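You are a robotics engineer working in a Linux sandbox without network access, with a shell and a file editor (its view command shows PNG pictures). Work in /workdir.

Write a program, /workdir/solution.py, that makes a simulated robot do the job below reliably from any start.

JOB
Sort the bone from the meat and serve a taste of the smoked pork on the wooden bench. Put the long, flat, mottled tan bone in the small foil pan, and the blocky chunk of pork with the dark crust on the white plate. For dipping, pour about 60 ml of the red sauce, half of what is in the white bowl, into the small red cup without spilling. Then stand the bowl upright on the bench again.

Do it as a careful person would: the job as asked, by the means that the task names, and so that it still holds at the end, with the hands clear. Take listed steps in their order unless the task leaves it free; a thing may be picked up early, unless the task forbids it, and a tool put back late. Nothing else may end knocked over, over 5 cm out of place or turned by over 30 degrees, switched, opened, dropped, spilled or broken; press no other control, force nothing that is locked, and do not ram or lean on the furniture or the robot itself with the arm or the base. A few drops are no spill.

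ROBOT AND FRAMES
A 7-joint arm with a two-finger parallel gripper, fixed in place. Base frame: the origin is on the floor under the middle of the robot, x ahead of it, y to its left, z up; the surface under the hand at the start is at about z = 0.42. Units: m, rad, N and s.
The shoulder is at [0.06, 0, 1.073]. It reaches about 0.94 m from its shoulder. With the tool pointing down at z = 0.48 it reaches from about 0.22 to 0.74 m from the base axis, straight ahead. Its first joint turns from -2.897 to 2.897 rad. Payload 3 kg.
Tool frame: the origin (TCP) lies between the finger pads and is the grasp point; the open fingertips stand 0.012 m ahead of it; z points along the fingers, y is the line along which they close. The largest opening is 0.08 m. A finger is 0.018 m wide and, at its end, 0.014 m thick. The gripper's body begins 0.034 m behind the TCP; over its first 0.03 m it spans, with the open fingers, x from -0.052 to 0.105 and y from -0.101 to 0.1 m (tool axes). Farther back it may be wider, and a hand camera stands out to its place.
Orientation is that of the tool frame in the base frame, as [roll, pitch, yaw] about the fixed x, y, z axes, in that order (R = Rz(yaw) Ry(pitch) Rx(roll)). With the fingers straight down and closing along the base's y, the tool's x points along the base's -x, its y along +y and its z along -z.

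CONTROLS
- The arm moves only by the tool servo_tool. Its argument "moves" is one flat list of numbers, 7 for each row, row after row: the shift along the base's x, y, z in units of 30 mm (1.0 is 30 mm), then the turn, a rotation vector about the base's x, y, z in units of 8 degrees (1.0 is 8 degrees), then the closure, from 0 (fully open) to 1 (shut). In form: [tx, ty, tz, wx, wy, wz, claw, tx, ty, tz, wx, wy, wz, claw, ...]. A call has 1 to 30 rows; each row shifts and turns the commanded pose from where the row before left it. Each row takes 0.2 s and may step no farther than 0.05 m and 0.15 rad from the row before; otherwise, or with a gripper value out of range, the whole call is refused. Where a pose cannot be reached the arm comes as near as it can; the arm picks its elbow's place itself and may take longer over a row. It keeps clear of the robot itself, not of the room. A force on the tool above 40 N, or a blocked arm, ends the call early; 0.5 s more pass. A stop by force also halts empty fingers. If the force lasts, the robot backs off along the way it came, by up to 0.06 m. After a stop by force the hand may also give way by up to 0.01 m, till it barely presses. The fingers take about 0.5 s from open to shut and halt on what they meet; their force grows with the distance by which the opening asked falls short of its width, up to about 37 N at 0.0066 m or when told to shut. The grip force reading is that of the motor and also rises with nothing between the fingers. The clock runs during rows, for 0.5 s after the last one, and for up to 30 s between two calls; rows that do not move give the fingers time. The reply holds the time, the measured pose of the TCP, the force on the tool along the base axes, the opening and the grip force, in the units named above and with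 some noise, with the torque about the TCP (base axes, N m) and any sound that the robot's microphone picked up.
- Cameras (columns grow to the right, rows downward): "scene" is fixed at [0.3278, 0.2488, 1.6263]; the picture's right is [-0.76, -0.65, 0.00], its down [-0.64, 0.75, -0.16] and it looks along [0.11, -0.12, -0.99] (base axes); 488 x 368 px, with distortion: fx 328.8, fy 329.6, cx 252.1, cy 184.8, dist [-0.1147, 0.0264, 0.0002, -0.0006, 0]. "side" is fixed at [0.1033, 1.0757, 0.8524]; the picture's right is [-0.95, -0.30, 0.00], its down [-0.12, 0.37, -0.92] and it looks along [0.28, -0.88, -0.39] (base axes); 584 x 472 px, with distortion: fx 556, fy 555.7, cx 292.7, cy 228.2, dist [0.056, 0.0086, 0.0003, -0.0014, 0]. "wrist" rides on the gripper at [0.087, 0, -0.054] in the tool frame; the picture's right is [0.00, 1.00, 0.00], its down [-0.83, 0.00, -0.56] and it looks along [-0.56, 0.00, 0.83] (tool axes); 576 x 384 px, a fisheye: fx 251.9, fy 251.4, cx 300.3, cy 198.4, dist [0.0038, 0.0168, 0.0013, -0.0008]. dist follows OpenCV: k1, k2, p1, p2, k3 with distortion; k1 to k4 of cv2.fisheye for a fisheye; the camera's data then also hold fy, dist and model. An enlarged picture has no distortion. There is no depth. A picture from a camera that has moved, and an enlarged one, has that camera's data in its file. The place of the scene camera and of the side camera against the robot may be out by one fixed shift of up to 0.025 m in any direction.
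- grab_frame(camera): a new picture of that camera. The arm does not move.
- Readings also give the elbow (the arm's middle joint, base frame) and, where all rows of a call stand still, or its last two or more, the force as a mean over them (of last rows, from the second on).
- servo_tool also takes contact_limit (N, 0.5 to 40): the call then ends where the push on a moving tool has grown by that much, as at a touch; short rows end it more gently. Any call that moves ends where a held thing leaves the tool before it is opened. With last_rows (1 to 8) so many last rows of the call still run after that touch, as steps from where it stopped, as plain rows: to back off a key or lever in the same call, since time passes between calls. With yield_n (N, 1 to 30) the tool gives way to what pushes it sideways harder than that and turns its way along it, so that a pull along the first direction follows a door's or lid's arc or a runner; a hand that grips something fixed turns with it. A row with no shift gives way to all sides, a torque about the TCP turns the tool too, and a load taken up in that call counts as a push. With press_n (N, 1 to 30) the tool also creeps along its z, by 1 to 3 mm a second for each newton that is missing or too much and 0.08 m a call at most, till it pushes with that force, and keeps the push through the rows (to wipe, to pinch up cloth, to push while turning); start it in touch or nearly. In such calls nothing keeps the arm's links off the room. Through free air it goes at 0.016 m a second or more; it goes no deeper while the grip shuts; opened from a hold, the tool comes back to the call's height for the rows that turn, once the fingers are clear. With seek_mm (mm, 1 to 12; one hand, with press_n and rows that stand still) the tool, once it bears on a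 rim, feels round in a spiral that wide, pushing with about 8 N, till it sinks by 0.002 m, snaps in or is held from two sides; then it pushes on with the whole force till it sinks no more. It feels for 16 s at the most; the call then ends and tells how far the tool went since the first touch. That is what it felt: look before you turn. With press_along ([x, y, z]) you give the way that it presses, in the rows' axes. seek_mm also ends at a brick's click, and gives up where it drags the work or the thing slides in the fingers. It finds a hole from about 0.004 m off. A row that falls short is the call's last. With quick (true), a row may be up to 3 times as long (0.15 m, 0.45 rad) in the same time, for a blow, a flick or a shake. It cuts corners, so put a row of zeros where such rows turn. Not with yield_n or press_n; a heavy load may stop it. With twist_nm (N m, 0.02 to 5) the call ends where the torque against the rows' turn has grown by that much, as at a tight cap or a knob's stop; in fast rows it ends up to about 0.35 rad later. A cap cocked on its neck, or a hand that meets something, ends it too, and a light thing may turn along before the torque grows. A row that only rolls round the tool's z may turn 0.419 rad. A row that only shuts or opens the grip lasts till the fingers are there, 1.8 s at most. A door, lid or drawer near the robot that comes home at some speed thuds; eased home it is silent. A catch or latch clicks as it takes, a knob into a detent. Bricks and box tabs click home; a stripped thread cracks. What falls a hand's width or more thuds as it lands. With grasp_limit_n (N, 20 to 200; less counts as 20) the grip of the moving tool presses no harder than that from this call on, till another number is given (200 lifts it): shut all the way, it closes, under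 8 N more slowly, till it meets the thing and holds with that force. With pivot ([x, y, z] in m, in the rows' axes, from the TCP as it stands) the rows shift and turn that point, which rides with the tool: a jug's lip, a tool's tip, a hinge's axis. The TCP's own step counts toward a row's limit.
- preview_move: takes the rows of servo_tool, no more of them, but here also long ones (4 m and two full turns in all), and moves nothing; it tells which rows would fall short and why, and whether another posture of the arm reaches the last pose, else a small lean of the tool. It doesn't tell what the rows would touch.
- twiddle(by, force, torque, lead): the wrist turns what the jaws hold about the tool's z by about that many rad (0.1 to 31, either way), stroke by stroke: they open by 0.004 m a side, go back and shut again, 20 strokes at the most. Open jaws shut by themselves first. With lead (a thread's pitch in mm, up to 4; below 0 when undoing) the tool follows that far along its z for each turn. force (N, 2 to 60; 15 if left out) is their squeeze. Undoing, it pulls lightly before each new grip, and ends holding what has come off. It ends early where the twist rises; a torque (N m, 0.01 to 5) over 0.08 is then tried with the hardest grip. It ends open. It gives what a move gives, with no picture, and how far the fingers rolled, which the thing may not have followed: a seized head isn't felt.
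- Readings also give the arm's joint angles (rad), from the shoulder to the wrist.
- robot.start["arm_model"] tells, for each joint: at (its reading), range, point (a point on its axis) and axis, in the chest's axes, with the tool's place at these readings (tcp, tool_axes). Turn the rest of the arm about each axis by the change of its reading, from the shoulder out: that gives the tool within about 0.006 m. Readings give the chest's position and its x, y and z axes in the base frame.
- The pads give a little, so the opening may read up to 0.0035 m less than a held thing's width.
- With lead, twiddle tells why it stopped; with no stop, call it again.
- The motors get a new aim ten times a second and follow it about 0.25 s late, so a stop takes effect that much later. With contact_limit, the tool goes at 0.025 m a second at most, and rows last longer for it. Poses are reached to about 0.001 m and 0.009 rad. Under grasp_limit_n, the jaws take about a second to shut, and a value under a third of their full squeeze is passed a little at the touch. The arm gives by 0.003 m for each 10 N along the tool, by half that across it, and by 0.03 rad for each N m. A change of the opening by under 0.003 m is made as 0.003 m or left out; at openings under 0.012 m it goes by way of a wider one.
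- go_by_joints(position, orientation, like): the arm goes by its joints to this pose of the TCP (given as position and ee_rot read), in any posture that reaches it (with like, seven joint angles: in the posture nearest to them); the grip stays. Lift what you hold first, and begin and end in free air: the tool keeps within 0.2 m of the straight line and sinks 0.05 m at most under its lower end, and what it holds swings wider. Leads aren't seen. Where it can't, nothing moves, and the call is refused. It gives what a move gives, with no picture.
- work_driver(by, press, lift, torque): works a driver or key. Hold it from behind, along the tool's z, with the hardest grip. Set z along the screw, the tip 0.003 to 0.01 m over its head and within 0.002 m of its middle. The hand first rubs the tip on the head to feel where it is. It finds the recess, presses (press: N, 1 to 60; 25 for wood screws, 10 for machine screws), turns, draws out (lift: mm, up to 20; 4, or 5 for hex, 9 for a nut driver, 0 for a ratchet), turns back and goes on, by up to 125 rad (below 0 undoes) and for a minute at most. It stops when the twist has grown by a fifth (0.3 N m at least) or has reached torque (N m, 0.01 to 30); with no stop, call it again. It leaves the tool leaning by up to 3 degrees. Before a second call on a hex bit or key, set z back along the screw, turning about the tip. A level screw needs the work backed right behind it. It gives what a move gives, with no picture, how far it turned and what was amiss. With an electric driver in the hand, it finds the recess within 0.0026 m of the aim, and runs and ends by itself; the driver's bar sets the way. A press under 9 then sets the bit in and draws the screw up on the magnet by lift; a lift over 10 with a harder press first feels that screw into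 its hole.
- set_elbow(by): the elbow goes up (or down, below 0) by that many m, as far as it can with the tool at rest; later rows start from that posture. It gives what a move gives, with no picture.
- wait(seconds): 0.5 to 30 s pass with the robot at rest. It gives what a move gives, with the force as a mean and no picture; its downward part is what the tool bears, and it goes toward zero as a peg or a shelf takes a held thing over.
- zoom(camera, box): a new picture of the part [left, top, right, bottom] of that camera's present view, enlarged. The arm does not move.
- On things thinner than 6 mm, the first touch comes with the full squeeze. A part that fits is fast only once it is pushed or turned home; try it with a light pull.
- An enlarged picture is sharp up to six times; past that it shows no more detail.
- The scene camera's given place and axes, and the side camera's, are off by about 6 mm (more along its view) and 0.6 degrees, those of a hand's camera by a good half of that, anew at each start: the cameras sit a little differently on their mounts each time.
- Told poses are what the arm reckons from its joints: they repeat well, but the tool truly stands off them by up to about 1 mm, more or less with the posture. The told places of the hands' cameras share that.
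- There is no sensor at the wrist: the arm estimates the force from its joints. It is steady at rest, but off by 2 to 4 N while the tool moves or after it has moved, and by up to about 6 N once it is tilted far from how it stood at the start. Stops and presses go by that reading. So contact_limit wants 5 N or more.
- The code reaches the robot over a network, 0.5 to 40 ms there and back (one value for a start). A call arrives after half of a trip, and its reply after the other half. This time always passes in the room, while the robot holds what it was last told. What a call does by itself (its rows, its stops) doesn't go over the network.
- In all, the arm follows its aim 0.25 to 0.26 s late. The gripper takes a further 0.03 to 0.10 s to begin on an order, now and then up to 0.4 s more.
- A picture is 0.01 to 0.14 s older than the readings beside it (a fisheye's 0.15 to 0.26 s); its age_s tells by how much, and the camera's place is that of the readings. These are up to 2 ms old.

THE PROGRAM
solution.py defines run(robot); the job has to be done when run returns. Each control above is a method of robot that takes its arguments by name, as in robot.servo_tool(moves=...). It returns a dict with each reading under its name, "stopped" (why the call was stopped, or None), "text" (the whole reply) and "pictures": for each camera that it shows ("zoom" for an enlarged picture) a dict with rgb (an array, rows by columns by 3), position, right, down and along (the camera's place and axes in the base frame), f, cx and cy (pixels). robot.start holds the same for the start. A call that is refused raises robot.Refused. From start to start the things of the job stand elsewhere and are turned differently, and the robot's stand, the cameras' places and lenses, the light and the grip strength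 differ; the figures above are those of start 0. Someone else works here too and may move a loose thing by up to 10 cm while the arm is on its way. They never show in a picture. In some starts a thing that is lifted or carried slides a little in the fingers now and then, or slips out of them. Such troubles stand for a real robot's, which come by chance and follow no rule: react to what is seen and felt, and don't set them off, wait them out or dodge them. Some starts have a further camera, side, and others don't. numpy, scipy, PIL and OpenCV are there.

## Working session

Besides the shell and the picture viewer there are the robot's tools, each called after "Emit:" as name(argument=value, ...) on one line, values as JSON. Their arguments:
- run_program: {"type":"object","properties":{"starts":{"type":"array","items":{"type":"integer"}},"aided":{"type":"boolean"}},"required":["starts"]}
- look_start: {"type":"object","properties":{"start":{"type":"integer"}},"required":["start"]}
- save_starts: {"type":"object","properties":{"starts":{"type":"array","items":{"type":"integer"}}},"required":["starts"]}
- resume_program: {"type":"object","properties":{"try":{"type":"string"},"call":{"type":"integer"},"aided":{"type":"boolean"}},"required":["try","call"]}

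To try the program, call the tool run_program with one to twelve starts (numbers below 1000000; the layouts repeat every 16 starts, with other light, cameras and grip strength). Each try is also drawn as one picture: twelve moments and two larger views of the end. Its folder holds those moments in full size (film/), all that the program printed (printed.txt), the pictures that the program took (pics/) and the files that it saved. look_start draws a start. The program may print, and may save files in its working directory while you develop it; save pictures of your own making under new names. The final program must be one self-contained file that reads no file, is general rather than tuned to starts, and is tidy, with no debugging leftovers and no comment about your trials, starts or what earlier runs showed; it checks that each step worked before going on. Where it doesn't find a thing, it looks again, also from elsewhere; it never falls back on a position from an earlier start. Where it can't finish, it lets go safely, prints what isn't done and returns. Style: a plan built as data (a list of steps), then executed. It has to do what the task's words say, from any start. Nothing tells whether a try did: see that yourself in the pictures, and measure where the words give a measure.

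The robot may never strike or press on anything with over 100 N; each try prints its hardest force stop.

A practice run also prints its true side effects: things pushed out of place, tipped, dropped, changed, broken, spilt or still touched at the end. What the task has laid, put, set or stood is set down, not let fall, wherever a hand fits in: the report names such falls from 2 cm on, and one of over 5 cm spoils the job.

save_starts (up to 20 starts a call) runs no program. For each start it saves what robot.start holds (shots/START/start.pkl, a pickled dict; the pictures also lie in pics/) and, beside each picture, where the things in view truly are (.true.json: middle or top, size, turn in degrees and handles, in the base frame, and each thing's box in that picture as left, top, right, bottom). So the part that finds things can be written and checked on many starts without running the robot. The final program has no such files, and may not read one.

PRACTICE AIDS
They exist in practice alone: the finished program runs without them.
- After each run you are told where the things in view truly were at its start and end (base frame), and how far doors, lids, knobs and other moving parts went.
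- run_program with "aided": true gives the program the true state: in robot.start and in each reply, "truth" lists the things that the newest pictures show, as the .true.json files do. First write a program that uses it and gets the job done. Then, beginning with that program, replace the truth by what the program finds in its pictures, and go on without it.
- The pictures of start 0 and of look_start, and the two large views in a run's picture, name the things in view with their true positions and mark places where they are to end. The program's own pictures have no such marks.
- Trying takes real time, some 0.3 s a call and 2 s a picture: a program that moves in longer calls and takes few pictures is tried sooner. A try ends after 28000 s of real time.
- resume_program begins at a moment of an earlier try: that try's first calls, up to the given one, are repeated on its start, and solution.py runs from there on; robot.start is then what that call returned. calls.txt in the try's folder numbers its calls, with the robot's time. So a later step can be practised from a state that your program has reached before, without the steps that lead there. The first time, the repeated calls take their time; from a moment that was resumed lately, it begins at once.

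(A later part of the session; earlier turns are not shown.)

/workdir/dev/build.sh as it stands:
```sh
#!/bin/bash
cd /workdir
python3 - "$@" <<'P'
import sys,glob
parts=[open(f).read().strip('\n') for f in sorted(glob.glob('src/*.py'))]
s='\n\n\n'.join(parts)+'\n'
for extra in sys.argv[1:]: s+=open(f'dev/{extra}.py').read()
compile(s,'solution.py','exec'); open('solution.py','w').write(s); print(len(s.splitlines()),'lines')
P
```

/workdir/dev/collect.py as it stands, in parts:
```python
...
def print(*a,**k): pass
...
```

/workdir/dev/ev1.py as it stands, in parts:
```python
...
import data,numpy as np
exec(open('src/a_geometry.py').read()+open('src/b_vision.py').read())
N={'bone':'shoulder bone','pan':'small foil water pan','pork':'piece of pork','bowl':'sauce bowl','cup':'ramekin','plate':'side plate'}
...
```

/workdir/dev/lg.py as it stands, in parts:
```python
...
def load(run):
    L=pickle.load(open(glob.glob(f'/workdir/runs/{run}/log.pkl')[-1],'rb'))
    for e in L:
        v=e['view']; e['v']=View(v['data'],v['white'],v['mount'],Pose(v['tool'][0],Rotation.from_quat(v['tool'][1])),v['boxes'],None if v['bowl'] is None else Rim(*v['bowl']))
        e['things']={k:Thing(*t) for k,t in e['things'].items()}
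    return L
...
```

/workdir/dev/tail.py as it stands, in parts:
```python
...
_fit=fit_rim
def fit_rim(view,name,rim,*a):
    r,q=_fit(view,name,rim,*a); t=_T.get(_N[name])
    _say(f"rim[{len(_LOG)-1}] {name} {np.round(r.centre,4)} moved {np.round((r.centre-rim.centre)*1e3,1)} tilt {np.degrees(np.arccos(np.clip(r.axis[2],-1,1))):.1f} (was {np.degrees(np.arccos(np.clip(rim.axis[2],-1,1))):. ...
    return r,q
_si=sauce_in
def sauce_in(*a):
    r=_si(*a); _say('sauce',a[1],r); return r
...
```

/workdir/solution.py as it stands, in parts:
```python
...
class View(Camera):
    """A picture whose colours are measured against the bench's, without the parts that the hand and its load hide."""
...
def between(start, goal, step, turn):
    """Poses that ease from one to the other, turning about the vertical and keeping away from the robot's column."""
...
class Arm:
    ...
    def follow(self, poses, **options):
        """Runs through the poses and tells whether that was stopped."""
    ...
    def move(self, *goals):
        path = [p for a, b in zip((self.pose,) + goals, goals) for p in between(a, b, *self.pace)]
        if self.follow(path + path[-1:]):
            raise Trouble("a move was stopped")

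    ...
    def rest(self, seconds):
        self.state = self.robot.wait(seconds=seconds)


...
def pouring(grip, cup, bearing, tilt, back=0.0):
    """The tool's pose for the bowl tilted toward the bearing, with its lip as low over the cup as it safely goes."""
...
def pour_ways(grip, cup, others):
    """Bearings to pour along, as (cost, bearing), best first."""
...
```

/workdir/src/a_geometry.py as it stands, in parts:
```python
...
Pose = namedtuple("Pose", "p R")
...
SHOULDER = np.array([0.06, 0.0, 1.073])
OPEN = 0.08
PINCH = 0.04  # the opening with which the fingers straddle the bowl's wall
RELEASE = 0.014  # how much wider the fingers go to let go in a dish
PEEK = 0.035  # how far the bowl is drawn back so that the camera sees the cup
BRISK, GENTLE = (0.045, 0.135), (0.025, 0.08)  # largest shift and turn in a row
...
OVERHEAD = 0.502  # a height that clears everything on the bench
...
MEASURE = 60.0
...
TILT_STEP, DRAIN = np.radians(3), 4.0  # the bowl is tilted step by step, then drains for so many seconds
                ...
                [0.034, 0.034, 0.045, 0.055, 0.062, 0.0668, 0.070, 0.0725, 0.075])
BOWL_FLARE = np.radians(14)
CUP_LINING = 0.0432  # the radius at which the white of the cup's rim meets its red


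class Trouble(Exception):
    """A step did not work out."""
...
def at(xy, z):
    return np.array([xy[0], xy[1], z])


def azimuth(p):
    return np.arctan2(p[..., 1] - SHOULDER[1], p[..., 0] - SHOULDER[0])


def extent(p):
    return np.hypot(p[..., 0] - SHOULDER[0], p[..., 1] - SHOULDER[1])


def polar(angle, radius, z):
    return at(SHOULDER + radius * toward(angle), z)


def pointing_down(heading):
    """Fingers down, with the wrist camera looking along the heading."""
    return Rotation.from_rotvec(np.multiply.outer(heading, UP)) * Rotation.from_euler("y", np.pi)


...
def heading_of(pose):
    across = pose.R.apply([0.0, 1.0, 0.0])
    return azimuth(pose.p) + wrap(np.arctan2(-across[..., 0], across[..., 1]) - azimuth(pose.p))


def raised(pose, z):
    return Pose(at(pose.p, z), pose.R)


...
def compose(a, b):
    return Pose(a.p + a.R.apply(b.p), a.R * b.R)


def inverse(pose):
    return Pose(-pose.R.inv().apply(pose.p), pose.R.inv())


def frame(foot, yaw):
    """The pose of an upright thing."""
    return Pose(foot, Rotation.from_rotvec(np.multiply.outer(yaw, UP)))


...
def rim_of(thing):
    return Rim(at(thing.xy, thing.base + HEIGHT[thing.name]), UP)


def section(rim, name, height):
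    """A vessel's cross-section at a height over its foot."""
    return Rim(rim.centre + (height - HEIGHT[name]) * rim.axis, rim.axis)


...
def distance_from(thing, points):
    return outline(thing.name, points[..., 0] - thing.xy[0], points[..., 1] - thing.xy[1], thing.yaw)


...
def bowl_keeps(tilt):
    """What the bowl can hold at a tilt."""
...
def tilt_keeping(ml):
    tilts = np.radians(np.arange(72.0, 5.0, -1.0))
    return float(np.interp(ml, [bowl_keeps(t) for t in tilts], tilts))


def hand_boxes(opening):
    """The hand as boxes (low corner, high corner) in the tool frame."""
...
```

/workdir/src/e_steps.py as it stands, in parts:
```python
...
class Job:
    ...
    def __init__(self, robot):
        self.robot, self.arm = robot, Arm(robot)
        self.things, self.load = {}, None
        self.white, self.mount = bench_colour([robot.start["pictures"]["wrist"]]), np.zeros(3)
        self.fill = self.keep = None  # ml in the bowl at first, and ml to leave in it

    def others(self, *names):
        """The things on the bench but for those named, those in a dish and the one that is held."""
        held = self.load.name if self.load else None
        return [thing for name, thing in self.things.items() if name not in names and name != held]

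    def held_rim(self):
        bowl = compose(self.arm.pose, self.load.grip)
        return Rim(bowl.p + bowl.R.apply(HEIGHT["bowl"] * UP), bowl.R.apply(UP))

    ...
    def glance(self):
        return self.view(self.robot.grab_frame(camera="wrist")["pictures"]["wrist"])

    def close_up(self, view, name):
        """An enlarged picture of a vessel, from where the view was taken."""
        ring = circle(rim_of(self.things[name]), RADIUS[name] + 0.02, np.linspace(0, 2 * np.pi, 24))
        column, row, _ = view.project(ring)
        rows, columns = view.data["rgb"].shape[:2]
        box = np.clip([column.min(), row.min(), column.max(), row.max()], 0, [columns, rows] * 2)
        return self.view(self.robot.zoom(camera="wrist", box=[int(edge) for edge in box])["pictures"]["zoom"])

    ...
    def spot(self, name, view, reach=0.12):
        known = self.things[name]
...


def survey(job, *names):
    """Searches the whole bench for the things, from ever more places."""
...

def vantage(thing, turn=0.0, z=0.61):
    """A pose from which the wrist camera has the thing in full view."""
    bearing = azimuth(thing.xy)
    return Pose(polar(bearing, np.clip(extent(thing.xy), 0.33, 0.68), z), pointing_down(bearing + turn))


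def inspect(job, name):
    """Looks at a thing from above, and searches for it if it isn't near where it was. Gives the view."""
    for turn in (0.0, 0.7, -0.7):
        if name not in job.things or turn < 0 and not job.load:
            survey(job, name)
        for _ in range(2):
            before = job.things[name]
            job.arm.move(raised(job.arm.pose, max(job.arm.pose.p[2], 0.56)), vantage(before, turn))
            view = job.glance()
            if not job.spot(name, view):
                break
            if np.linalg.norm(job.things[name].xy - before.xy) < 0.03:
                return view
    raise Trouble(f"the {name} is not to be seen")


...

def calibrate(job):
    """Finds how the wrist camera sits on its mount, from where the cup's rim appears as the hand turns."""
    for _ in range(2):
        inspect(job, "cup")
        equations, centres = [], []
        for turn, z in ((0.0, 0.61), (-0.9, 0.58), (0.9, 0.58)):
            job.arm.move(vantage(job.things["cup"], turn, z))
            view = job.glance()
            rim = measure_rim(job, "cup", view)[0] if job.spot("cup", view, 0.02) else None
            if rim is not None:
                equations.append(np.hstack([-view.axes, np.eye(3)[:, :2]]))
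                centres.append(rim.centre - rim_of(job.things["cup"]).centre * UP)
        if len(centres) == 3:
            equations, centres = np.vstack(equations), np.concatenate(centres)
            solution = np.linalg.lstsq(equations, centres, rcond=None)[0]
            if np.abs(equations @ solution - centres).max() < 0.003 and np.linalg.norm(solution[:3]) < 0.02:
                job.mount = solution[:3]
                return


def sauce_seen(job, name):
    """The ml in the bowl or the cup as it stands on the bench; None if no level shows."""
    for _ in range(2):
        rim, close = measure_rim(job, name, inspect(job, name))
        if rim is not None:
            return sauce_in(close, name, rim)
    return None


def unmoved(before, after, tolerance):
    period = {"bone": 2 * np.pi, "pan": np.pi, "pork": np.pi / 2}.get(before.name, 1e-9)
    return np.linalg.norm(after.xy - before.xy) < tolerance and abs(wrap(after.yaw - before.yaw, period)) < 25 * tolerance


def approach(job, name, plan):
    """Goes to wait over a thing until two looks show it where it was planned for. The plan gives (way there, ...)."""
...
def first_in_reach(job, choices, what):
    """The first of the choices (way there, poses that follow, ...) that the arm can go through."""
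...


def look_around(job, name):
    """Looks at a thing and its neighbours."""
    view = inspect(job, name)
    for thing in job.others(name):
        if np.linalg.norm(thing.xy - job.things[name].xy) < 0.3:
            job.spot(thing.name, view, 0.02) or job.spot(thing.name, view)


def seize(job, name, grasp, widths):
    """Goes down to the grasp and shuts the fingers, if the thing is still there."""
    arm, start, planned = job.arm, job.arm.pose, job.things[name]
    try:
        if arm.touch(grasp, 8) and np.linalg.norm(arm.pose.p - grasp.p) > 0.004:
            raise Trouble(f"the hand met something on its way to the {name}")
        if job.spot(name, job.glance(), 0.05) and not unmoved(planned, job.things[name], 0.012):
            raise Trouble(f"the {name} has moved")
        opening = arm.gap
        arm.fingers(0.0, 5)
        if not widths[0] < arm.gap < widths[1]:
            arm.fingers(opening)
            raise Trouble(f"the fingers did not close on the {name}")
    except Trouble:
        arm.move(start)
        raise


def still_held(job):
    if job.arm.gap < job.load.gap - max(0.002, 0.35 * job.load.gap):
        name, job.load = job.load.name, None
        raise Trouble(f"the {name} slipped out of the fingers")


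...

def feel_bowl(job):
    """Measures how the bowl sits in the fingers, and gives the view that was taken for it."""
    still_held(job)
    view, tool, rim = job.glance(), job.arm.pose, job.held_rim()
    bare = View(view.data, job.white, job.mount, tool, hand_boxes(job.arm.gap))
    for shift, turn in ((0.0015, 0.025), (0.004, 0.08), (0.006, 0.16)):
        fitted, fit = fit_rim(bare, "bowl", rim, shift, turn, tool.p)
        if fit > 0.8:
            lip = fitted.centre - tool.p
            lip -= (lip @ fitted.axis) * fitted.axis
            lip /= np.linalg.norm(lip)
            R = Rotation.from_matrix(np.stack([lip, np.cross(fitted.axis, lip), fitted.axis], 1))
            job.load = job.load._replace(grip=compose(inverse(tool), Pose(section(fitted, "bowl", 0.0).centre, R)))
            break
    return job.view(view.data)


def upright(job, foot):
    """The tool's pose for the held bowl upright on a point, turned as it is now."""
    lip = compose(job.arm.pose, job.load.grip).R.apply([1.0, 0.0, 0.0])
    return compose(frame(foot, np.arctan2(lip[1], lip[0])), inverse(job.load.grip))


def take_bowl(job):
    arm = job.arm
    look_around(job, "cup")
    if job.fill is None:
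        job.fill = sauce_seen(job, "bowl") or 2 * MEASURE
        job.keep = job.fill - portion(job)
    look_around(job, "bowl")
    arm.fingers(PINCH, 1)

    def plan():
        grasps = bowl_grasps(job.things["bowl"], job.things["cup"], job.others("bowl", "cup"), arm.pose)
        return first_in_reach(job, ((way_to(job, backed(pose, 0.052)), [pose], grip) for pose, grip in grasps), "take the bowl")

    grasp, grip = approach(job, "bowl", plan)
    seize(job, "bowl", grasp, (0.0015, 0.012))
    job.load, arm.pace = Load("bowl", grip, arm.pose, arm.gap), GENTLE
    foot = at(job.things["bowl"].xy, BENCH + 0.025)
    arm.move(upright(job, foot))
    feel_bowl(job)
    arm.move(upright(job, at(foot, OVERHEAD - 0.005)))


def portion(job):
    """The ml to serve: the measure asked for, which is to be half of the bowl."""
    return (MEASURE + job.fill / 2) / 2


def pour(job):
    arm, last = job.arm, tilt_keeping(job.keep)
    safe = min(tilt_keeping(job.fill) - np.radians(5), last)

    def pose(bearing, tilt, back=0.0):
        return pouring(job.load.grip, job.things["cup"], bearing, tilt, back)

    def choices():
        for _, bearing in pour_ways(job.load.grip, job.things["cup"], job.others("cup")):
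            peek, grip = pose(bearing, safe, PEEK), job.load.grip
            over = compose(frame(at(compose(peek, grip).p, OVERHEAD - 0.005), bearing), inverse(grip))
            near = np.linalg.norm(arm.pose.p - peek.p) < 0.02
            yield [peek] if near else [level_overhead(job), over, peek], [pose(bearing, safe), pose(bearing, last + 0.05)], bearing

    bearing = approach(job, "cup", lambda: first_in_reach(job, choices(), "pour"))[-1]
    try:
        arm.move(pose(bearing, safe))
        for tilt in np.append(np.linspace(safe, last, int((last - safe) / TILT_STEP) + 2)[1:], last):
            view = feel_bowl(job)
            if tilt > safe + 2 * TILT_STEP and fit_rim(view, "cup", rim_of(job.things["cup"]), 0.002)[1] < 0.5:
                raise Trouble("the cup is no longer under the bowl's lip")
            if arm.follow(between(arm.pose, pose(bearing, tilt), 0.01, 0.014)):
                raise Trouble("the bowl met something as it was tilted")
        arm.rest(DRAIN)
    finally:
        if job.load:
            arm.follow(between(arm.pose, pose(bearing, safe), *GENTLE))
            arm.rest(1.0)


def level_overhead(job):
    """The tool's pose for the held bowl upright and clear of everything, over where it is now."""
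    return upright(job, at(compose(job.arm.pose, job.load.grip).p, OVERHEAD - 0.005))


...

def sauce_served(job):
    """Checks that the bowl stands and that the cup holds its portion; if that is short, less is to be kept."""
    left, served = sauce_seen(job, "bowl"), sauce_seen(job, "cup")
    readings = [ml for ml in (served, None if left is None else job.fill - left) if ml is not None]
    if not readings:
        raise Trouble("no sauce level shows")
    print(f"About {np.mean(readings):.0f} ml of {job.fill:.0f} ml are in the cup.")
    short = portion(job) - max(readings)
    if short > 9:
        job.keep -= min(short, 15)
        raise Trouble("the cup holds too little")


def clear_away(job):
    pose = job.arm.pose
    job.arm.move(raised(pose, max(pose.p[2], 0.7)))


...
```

```bash
cd /workdir && python3 - <<'E'
def sub(f,a,b):
    s=open(f).read(); assert s.count(a)==1,(f,a,s.count(a)); open(f,'w').write(s.replace(a,b))
def cut(f,a,b,new):
    s=open(f).read(); i=s.index(a); j=s.index(b,i); open(f,'w').write(s[:i]+new+s[j:])
E='src/e_steps.py'
sub(E,"        self.fill = self.keep = None  # ml in the bowl at first, and ml to leave in it\n",
"""        self.fill = None  # ml in the bowl at first
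        self.tilted, self.served = 0.0, 0.0  # the bowl's greatest tilt so far, and the ml in the cup
""")
sub(E,'''        """The things on the bench but for those named, those in a dish and the one that is held."""''','''        """The things on the bench but for those named and the one that is held."""''')
cut(E,'def vantage','def calibrate','''def vantage(job, name, turn=0.0, z=0.61):
    """A pose from which the wrist camera has the thing in full view, and which keeps a held bowl upright."""
    place = job.things[name].xy
    R = pointing_down(azimuth(place) + turn)
    if job.load and job.load.name == "bowl":
        grip = inverse(job.load.grip)
        R = frame(0, azimuth(place) + turn - heading_of(grip)).R * grip.R
    return Pose(polar(azimuth(place), np.clip(extent(place), 0.33, 0.68), z), R)


def look(job, name, turn=0.0):
    """Looks at a thing from above, following it if it has moved. Gives the view, or None if it isn't there."""
    for _ in range(3):
        before, now = job.things[name], job.arm.pose
        job.arm.move(raised(now, max(now.p[2], 0.56)), vantage(job, name, turn))
        view = job.glance()
        if not job.spot(name, view):
            break
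        if np.linalg.norm(job.things[name].xy - before.xy) < 0.03:
            return view
    return None


def inspect(job, name):
    """Looks for a thing from several sides and, with an empty hand, all over the bench. Gives the view."""
    now = job.arm.pose
    first = np.clip(heading_of(now) - azimuth(now.p), -1.0, 1.0) if job.load else 0.0
    for turn in (first, first + 0.7, first - 0.7):
        if name not in job.things or turn < first and not job.load:
            survey(job, name)
        view = look(job, name, turn)
        if view:
            return view
    raise Trouble(f"the {name} is not to be seen")


def look_around(job, name, reach):
    """Looks at a thing and at all that stands within the reach of its middle."""
    view = inspect(job, name)
    neighbours = [thing.name for thing in job.others(name) if distance_from(thing, job.things[name].xy) < reach]
    for neighbour in neighbours:
        look(job, neighbour)


def measure_rim(job, name, view):
    """A vessel's rim in an enlarged picture, with that picture; no rim where it doesn't fit well."""
    close = job.close_up(view, name)
    fit, rim = fit_rim(close, name, rim_of(job.things[name]), [0.003, 0.003, 0.005])
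    return (rim if fit > 0.45 else None), close


''')
sub(E,'    view = inspect(job, name)\n    neighbours','    inspect(job, name)\n    neighbours')
sub(E,'vantage(job.things["cup"], turn, z)','vantage(job, "cup", turn, z)')
cut(E,'def sauce_seen','def unmoved','''def sauce_seen(job, name):
    """The ml in the bowl or the cup as it stands on the bench; None if no level shows from any side."""
    view = inspect(job, name)
    for turn in (0.9, -0.9, None):
        rim, close = measure_rim(job, name, view) if view else (None, None)
        ml = sauce_in(close, name, rim) if rim else None
        if ml is not None or turn is None:
            return ml
        view = look(job, name, turn)


''')
cut(E,'def look_around(job, name):','def seize','')
sub(E,"    if job.arm.gap < job.load.gap - max(0.002, 0.35 * job.load.gap):","    if job.arm.gap < SHUT:")
sub(E,"    look_around(job, name)\n","    look_around(job, name, 0.125)\n")
sub(E,"(0.0015, 0.012))","(SHUT, 0.012))")
cut(E,'def feel_bowl','def upright','''def feel_bowl(job):
    """Measures how the bowl sits in the fingers, and gives the view that was taken for it."""
    still_held(job)
    view, tool = job.glance(), job.arm.pose
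    bare = View(view.data, job.white, job.mount, tool, hand_boxes(job.arm.gap))
    fit, rim = 0.0, job.held_rim()
    for width in (2.5, 5.0, 3.5):
        trial = fit_rim(bare, "bowl", rim, width * PLAY[0], width * PLAY[1], tool)
        if trial[0] > max(fit, 0.42):
            fit, rim = trial
    lip = rim.centre - tool.p
    lip -= (lip @ rim.axis) * rim.axis
    lip /= np.linalg.norm(lip)
    R = Rotation.from_matrix(np.stack([lip, np.cross(rim.axis, lip), rim.axis], 1))
    job.load = job.load._replace(grip=compose(inverse(tool), Pose(section(rim, "bowl", 0.0).centre, R)))
    return job.view(view.data)


''')
sub(E,'''    look_around(job, "cup")
    if job.fill is None:
        job.fill = sauce_seen(job, "bowl") or 2 * MEASURE
        job.keep = job.fill - portion(job)
    look_around(job, "bowl")
''','''    look_around(job, "cup", 0.17)
    if job.fill is None:
        job.fill = sauce_seen(job, "bowl") or 2 * MEASURE
    else:
        inspect(job, "bowl")
''')
cut(E,'def portion','def level_overhead','''def kept(job):
    """The ml that the bowl should still hold, going by how far it has been tilted."""
    return min(job.fill, bowl_keeps(job.tilted))


def lacking(job):
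    """The ml still to be served of the measure asked for, which is to be half of the bowl."""
    return (MEASURE + job.fill / 2) / 2 - job.served


def read_cup(job):
    """Reads the cup's level, as far as that agrees with the bowl's tilt."""
    expected, seen = job.fill - kept(job), sauce_seen(job, "cup")
    job.served = expected if seen is None else float(np.clip(seen, expected - 25, expected + 25))


def tip(job, last):
    """Brings the bowl's lip over the cup, tilts the bowl to the given angle, lets it drain and tilts it back."""
    arm, brink = job.arm, tilt_keeping(kept(job))
    safe = tilt_keeping(job.fill) - np.radians(8)

    def pose(bearing, tilt, back=0.0):
        return pouring(job.load.grip, job.things["cup"], bearing, tilt, back)

    def choices():
        for _, bearing in pour_ways(job.load.grip, job.things["cup"], job.others("cup")):
            peek, grip = pose(bearing, safe, PEEK), job.load.grip
            over = compose(frame(at(compose(peek, grip).p, OVERHEAD - 0.005), bearing), inverse(grip))
            near = np.linalg.norm(arm.pose.p - peek.p) < 0.02
            way = [peek] if near else [level_overhead(job), over, peek]
            yield way, [pose(bearing, safe), pose(bearing, last + 0.05)], bearing

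    bearing = approach(job, "cup", lambda: first_in_reach(job, choices(), "pour"))[-1]
    try:
        feel_bowl(job)
        first = brink - TILT_STEP
        arm.move(pose(bearing, safe), pose(bearing, first))
        for tilt in np.append(np.linspace(first, last, int((last - first) / TILT_STEP) + 2)[1:], last):
            if fit_rim(feel_bowl(job), "cup", rim_of(job.things["cup"]), 0.003)[0] < 0.2:
                raise Trouble("the cup is no longer under the bowl's lip")
            job.tilted = max(job.tilted, tilt)
            if arm.follow(between(arm.pose, pose(bearing, tilt), 0.01, 0.014)):
                raise Trouble("the bowl met something as it was tilted")
        arm.rest(DRAIN)
    finally:
        if job.load:
            arm.follow(between(arm.pose, pose(bearing, safe), *GENTLE))
            arm.rest(1.0)
    arm.move(level_overhead(job))


def pour(job):
    """Pours in rounds, each for most of what the cup still lacks, and reads its level between them."""
    if job.tilted:
        read_cup(job)
    for _ in range(5):
        if lacking(job) < 4:
            return
        tip(job, tilt_keeping(kept(job) - min(lacking(job), 8 + 0.55 * lacking(job))))
        read_cup(job)
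    raise Trouble("too little sauce comes out")


''')
sub(E,'''    return upright(job, at(compose(job.arm.pose, job.load.grip).p, OVERHEAD - 0.005))''','''    foot = compose(job.arm.pose, job.load.grip).p
    return upright(job, at(foot, max(foot[2], OVERHEAD - 0.005)))''')
sub(E,'''    view = feel_bowl(job)
    for thing in job.others():
        job.spot(thing.name, view, 0.02)
    x, y''','''    x, y''')
cut(E,'def sauce_served','def clear_away','''def sauce_served(job):
    """Checks that the bowl stands upright on the bench and that the cup holds its measure."""
    if sauce_seen(job, "bowl") is None:
        raise Trouble("the bowl is not seen to stand with sauce in it")
    read_cup(job)
    print(f"About {job.served:.0f} ml of sauce are in the cup.")
    if lacking(job) > 10:
        raise Trouble("the cup holds too little")


''')
A='src/a_geometry.py'
sub(A,'OPEN = 0.08\n','OPEN = 0.08\nSHUT = 0.0015  # below this opening the fingers are empty\n')
sub(A,'BOWL_FLARE = np.radians(14)\n','BOWL_FLARE = np.radians(14)\nPLAY = np.array([[0.0012, 0.0004, 0.0012], [0.016, 0.03, 0.008]])  # how the pinched bowl shifts and turns, in tool axes\n')
T='dev/tail.py'
sub(T,'r,q=_fit(view,name,rim,*a)','q,r=_fit(view,name,rim,*a)')
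sub(T,'    return r,q\n','    return q,r\n')
E
dev/build.sh tail && python3 -m pyflakes solution.py 2>/dev/null | head; (python3 dev/ev1.py s > /tmp/s.txt & python3 dev/ev1.py c > /tmp/c.txt; wait; cat /tmp/s.txt /tmp/c.txt)
```

```text
1238 lines
16 bone:   9/ +0 (0.79) pan:  14/ +1 (0.66) pork:   8/ -3 (0.59) bowl:  11 (0.72) cup:   6 (0.67) plate:  10 (0.64) 13.3s
17 bone:   4/ +1 (0.79) pan:   5/ +1 (0.61) pork:   4/ -2 (0.66) bowl:   2 (0.75) cup:   4 (0.82) plate:   3 (0.91) 13.7s
18 bone:   5/ +0 (0.77) pan:   7/ -1 (0.53) pork:   4/ -1 (0.38) bowl:   3 (0.74) cup:   3 (0.70) plate:   6 (0.69) 13.5s
19 bone:   5/ +1 (0.79) pan:   6/ -0 (0.66) pork:   5/ -1 (0.39) bowl:   7 (0.82) cup:   5 (0.83) plate:   3 (0.89) 13.8s
20 bone:   8/ +1 (0.71) pan:   7/ +1 (0.55) pork:   4/ -2 (0.44) bowl:   5 (0.72) cup:   4 (0.79) plate:   4 (0.88) 14.3s
21 bone:   1/ -1 (0.77) pan:   3/ -0 (0.63) pork:   3/ -4 (0.46) bowl:   4 (0.77) cup:   6 (0.73) plate:   6 (0.87) 14.2s
22 bone:   6/ -2 (0.72) pan:   5/ +0 (0.55) pork:   2/ -5 (0.41) bowl:   1 (0.82) cup:   2 (0.90) plate:   7 (0.79) 13.0s
23 bone:  12/ -4 (0.72) pan:  13/ -1 (0.50) pork:   9/ -3 (0.48) bowl:   5 (0.77) cup:   1 (0.88) plate:   7 (0.82) 13.5s
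24 bone:   7/ +0 (0.68) pan:  11/ +1 (0.46) pork:   5/ -4 (0.30) bowl:   2 (0.62) cup:   7 (0.56) plate:   3 (0.68) 13.7s
25 bone:   4/ -1 (0.81) pan:   2/ -1 (0.62) pork:   4/ +1 (0.38) bowl:   1 (0.74) cup:   4 (0.76) plate:   6 (0.79) 14.4s
26 bone:  11/ -1 (0.74) pan:  15/ +2 (0.38) pork:   9/ +0 (0.39) bowl:   4 (0.63) cup:   6 (0.83) plate:   9 (0.72) 15.5s
27 bone:   2/ +1 (0.78) pan:   8/ +1 (0.61) pork:   7/ -1 (0.55) bowl:   4 (0.73) cup:   7 (0.82) plate:   5 (0.75) 14.2s
28 bone:   1/ +1 (0.86) pan:   6/ -0 (0.58) pork:   5/ -1 (0.52) bowl:   4 (0.82) cup:   6 (0.74) plate:   6 (0.83) 14.4s
29 bone:   6/ -1 (0.76) pan:   2/ -0 (0.63) pork:   1/ -4 (0.40) bowl:   2 (0.68) cup:   2 (0.59) plate:   0 (0.77) 14.1s
30 bone:   7/ -2 (0.73) pan:   5/ -2 (0.66) pork:   9/ -3 (0.54) bowl:   3 (0.69) cup:   6 (0.62) plate:   6 (0.71) 14.4s
31 bone:   2/ -0 (0.81) pan:   5/ -1 (0.66) pork:   5/ +1 (0.49) bowl:   2 (0.83) cup:   4 (0.87) plate:   7 (0.69) 14.6s
16 bone:   5/ +0 (0.82) bone:   3/ -2 (0.82) pan:   7/ +0 (0.56) pork:   1/ -1 (0.56) pork:   5/ -3 (0.62) bowl:   2 (0.58) cup:   4 (0.86) plate:  14 (0.36) 4.2s
17 bone:   5/ -1 (0.85) bone:   4/ +1 (0.83) pan:   2/ -0 (0.41) pork:   3/ -2 (0.28) pork:   6/ +0 (0.45) bowl:   7 (0.71) cup:   3 (0.93) plate:   4 (0.76) 4.1s
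18 bone:   4/ +0 (0.81) bone:   8/ +0 (0.78) pan:   6/ +0 (0.32) pork:   2/ -5 (0.42) pork:   5/ -5 (0.44) bowl:   3 (0.42) cup:   2 (0.91) plate:   4 (0.41) 4.2s
19 bone:   6/ +1 (0.85) bone:   3/ +1 (0.84) pan:   5/ -0 (0.65) pork:   6/ +1 (0.30) pork:   6/ -3 (0.39) bowl:   6 (0.69) cup:   5 (0.93) plate:   4 (0.63) 4.4s
20 bone:   8/ +1 (0.84) bone:   9/ -1 (0.82) pan:   9/ +1 (0.39) pork:   4/ -2 (0.61) pork:   7/ -2 (0.73) bowl:   6 (0.68) cup:   5 (0.94) plate:   4 (0.71) 4.2s
21 bone:   5/ -1 (0.83) bone:   5/ +1 (0.81) pan:   4/ -0 (0.70) pork:   3/ -2 (0.52) pork:   3/ -2 (0.39) bowl:   6 (0.62) cup:   5 (0.92) plate:   6 (0.39) 4.2s
22 bone:   0/ +0 (0.81) bone:   4/ +0 (0.83) pan:   2/ -1 (0.66) pork:   1/ -7 (0.38) pork:   3/ -5 (0.45) bowl:   2 (0.66) cup:   4 (0.56) plate:   2 (0.62) 4.3s
23 bone:   3/ -2 (0.83) bone:   9/ +0 (0.79) pan:   7/ -1 (0.45) pork:   3/ -3 (0.51) pork:  41/ -1 (0.47) bowl:   1 (0.73) cup:   4 (0.90) plate:   3 (0.63) 4.5s
24 bone:   3/ +0 (0.80) bone:   4/ +0 (0.77) pan:   8/ +0 (0.33) pork:   5/ -2 (0.67) pork:   6/ -2 (0.68) bowl:   6 (0.43) cup:   2 (0.92) plate:   3 (0.38) 4.3s
25 bone:   2/ -1 (0.82) bone:   4/ -1 (0.81) pan:   3/ +0 (0.62) pork:   1/ +1 (0.34) pork:   1/ -1 (0.33) bowl:   4 (0.61) cup:   2 (0.84) plate:   5 (0.36) 4.3s
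26 bone:   9/ -1 (0.80) bone:   9/ +1 (0.76) pan:   8/ +1 (0.43) pork:   6/ -2 (0.39) pork:   4/ +0 (0.41) bowl:   8 (0.42) cup:   4 (0.91) plate:   6 (0.37) 4.3s
27 bone:   3/ +1 (0.87) bone:   5/ -1 (0.82) pan:   4/ +1 (0.37) pork:   4/ -1 (0.52) pork:   5/ +1 (0.52) bowl:   4 (0.73) cup:   2 (0.93) plate:   5 (0.71) 4.4s
28 bone:   1/ +1 (0.87) bone:   2/ -1 (0.88) pan:   3/ -0 (0.32) pork:   4/ -3 (0.70) pork:   1/ -3 (0.75) bowl:   5 (0.60) cup:   4 (0.92) plate:   4 (0.60) 4.5s
29 bone:   1/ -1 (0.83) bone:   3/ +1 (0.83) pan:   1/ -0 (0.71) pork:   5/ -6 (0.39) pork:   6/ -8 (0.45) bowl:   2 (0.63) cup:   2 (0.91) plate:   3 (0.47) 4.5s
30 bone:   4/ +0 (0.82) bone:   7/ +0 (0.83) pan:   7/ -0 (0.72) pork:   7/ -1 (0.72) pork:   8/ -1 (0.58) bowl:   9 (0.62) cup:   6 (0.92) plate:   6 (0.56) 4.6s
31 bone:   1/ -0 (0.82) bone:   2/ -0 (0.85) pan:   4/ -1 (0.47) pork:   6/ -3 (0.53) pork:   4/ -1 (0.44) bowl:   2 (0.74) cup:   2 (0.93) plate:   2 (0.70) 4.6s
```

Emit:
run_program(starts=[32,33,34,35,36,37], aided=true)

```text
start 32: the program ran to its end; ended at 209 s after 140 calls; force stops 0; side effects: none; picture: runs/009_start32/film.png
truly, at the start (base frame, m): shoulder bone middle [0.347, 0.209, 0.426], turned 2.0 degrees; small foil water pan middle [0.603, 0.352, 0.445], turned -119.0 degrees; piece of pork middle [0.59, 0.064, 0.447], turned -133.0 degrees; side plate middle [0.579, -0.309, 0.43], turned 96.0 degrees; sauce bowl middle [0.428, 0.021, 0.451], turned -75.0 degrees; ramekin middle [0.336, -0.188, 0.443], turned -35.0 degrees; right deck bench top [0.49, 0.15, 0.42], turned -90.0 degrees
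truly, at the end (base frame, m): shoulder bone middle [0.606, 0.361, 0.43], turned 55.0 degrees; small foil water pan middle [0.603, 0.352, 0.445], turned -119.0 degrees; piece of pork middle [0.58, -0.314, 0.453], turned 149.0 degrees; side plate middle [0.579, -0.309, 0.43], turned 96.0 degrees; sauce bowl middle [0.429, 0.018, 0.451], turned -75.0 degrees; ramekin middle [0.336, -0.188, 0.443], turned -35.0 degrees; right deck bench top [0.49, 0.15, 0.42], turned -90.0 degrees
About 61 ml of sauce are in the cup.
The job is done.

start 33: the program ran to its end; ended at 412 s after 268 calls; force stops 0; side effects: none; picture: runs/009_start33/film.png
truly, at the start (base frame, m): shoulder bone middle [0.35, 0.168, 0.426], turned -61.0 degrees; small foil water pan middle [0.627, 0.258, 0.445], turned 82.0 degrees; piece of pork middle [0.574, -0.279, 0.447], turned 174.0 degrees; side plate middle [0.408, -0.557, 0.43], turned -87.0 degrees; sauce bowl middle [0.448, -0.096, 0.451], turned -155.0 degrees; ramekin middle [0.364, -0.28, 0.443], turned -176.0 degrees; right deck bench top [0.49, -0.1, 0.42], turned -90.0 degrees
truly, at the end (base frame, m): shoulder bone middle [0.373, 0.178, 0.426], turned -60.0 degrees; small foil water pan middle [0.627, 0.258, 0.445], turned 82.0 degrees; piece of pork middle [0.409, -0.56, 0.453], turned 122.0 degrees; side plate middle [0.408, -0.557, 0.43], turned -87.0 degrees; sauce bowl middle [0.451, -0.101, 0.451], turned -157.0 degrees; ramekin middle [0.364, -0.28, 0.443], turned -176.0 degrees; right deck bench top [0.49, -0.1, 0.42], turned -90.0 degrees
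Trying to put the bone in the foil pan: the bone slipped out of the fingers.
Trying to put the bone in the foil pan: the bone has moved.
Trying to put the bone in the foil pan: the bone has moved.
Trying to put the bone in the foil pan: the bone has moved.
Trying to put the bone in the foil pan: the bone has moved.
Trying to pour the sauce and stand the bowl: the cup is not where it was at each look.
About 58 ml of sauce are in the cup.
Not done: put the bone in the foil pan.

start 34: the program ran to its end; ended at 222 s after 147 calls; force stops 0; side effects: none; picture: runs/009_start34/film.png
truly, at the start (base frame, m): shoulder bone middle [0.38, 0.331, 0.426], turned 0.0 degrees; small foil water pan middle [0.58, 0.331, 0.445], turned -90.0 degrees; piece of pork middle [0.552, 0.071, 0.447], turned 69.0 degrees; side plate middle [0.509, -0.326, 0.43], turned 142.0 degrees; sauce bowl middle [0.354, 0.138, 0.451], turned -103.0 degrees; ramekin middle [0.492, -0.07, 0.443], turned -146.0 degrees; right deck bench top [0.49, -0.25, 0.42], turned -90.0 degrees
truly, at the end (base frame, m): shoulder bone middle [0.582, 0.34, 0.43], turned 85.0 degrees; small foil water pan middle [0.58, 0.331, 0.445], turned -90.0 degrees; piece of pork middle [0.508, -0.325, 0.453], turned -31.0 degrees; side plate middle [0.509, -0.326, 0.43], turned 142.0 degrees; sauce bowl middle [0.358, 0.136, 0.451], turned -104.0 degrees; ramekin middle [0.492, -0.07, 0.443], turned -146.0 degrees; right deck bench top [0.49, -0.25, 0.42], turned -90.0 degrees
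About 60 ml of sauce are in the cup.
The job is done.

start 35: the program ran to its end; ended at 304 s after 211 calls; force stops 1, the hardest at 40 N; side effects: none; picture: runs/009_start35/film.png
truly, at the start (base frame, m): shoulder bone middle [0.462, 0.315, 0.426], turned -165.0 degrees; small foil water pan middle [0.661, 0.305, 0.445], turned -85.0 degrees; piece of pork middle [0.63, 0.021, 0.447], turned 51.0 degrees; side plate middle [0.573, -0.381, 0.43], turned 153.0 degrees; sauce bowl middle [0.441, 0.143, 0.451], turned -123.0 degrees; ramekin middle [0.508, -0.08, 0.443], turned 29.0 degrees; right deck bench top [0.54, -0.1, 0.42], turned -90.0 degrees
truly, at the end (base frame, m): shoulder bone middle [0.455, 0.307, 0.426], turned 180.0 degrees; small foil water pan middle [0.661, 0.305, 0.445], turned -85.0 degrees; piece of pork middle [0.578, -0.385, 0.453], turned 54.0 degrees; side plate middle [0.573, -0.381, 0.43], turned 153.0 degrees; sauce bowl middle [0.444, 0.14, 0.451], turned -121.0 degrees; ramekin middle [0.508, -0.08, 0.443], turned 29.0 degrees; right deck bench top [0.54, -0.1, 0.42], turned -90.0 degrees
Trying to put the bone in the foil pan: the fingers did not close on the bone.
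Trying to put the bone in the foil pan: the bone slipped out of the fingers.
Trying to put the bone in the foil pan: a move was stopped.
While letting go: the bone slipped out of the fingers.
Trying to put the bone in the foil pan: a move was stopped.
While letting go: the bone slipped out of the fingers.
Trying to put the bone in the foil pan: no way to take the bone is clear and in reach.
Trying to put the pork on the plate: a move was stopped.
While letting go: the pork slipped out of the fingers.
About 55 ml of sauce are in the cup.
Not done: put the bone in the foil pan.

start 36: the program ran to its end; ended at 300 s after 202 calls; force stops 2, the hardest at 40 N; side effects: spilled 13 ml or g; something was spilt; picture: runs/009_start36/film.png
truly, at the start (base frame, m): shoulder bone middle [0.609, -0.038, 0.426], turned 41.0 degrees; small foil water pan middle [0.721, -0.17, 0.445], turned -135.0 degrees; piece of pork middle [0.545, -0.289, 0.447], turned -82.0 degrees; side plate middle [0.161, -0.519, 0.43], turned -63.0 degrees; sauce bowl middle [0.436, -0.175, 0.451], turned 55.0 degrees; ramekin middle [0.352, -0.358, 0.443], turned 47.0 degrees; right deck bench top [0.311, -0.452, 0.42], turned -135.0 degrees; meat claw middle [0.79, 0.083, 0.431], turned -135.0 degrees
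truly, at the end (base frame, m): shoulder bone middle [0.624, -0.022, 0.426], turned 28.0 degrees; small foil water pan middle [0.721, -0.17, 0.445], turned -135.0 degrees; piece of pork middle [0.161, -0.519, 0.453], turned -169.0 degrees; side plate middle [0.161, -0.519, 0.43], turned -63.0 degrees; sauce bowl middle [0.436, -0.177, 0.451], turned 52.0 degrees; ramekin middle [0.352, -0.358, 0.443], turned 47.0 degrees; right deck bench top [0.311, -0.452, 0.42], turned -135.0 degrees
Trying to put the bone in the foil pan: a move was stopped.
While letting go: the bone slipped out of the fingers.
Trying to put the bone in the foil pan: a move was stopped.
While letting go: the bone slipped out of the fingers.
Trying to put the bone in the foil pan: the fingers did not close on the bone.
Trying to put the bone in the foil pan: a move was stopped.
While letting go: the bone slipped out of the fingers.
Trying to put the bone in the foil pan: a move was stopped.
While letting go: the bone slipped out of the fingers.
About 52 ml of sauce are in the cup.
Not done: put the bone in the foil pan.

start 37: the program ran to its end; ended at 253 s after 162 calls; force stops 0; side effects: none; picture: runs/009_start37/film.png
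truly, at the start (base frame, m): shoulder bone middle [0.445, 0.293, 0.426], turned -87.0 degrees; small foil water pan middle [0.611, 0.421, 0.445], turned 11.0 degrees; piece of pork middle [0.545, 0.265, 0.447], turned 168.0 degrees; side plate middle [0.615, -0.348, 0.43], turned 93.0 degrees; sauce bowl middle [0.392, 0.062, 0.451], turned 136.0 degrees; ramekin middle [0.563, 0.009, 0.443], turned 65.0 degrees; right deck bench top [0.49, 0.15, 0.42], turned -90.0 degrees
truly, at the end (base frame, m): shoulder bone middle [0.601, 0.412, 0.43], turned -154.0 degrees; small foil water pan middle [0.611, 0.421, 0.445], turned 11.0 degrees; piece of pork middle [0.617, -0.35, 0.453], turned 59.0 degrees; side plate middle [0.615, -0.348, 0.43], turned 93.0 degrees; sauce bowl middle [0.394, 0.058, 0.451], turned 139.0 degrees; ramekin middle [0.563, 0.009, 0.443], turned 65.0 degrees; right deck bench top [0.49, 0.15, 0.42], turned -90.0 degrees
Trying to put the bone in the foil pan: the bone slipped out of the fingers.
About 54 ml of sauce are in the cup.
The job is done.
```

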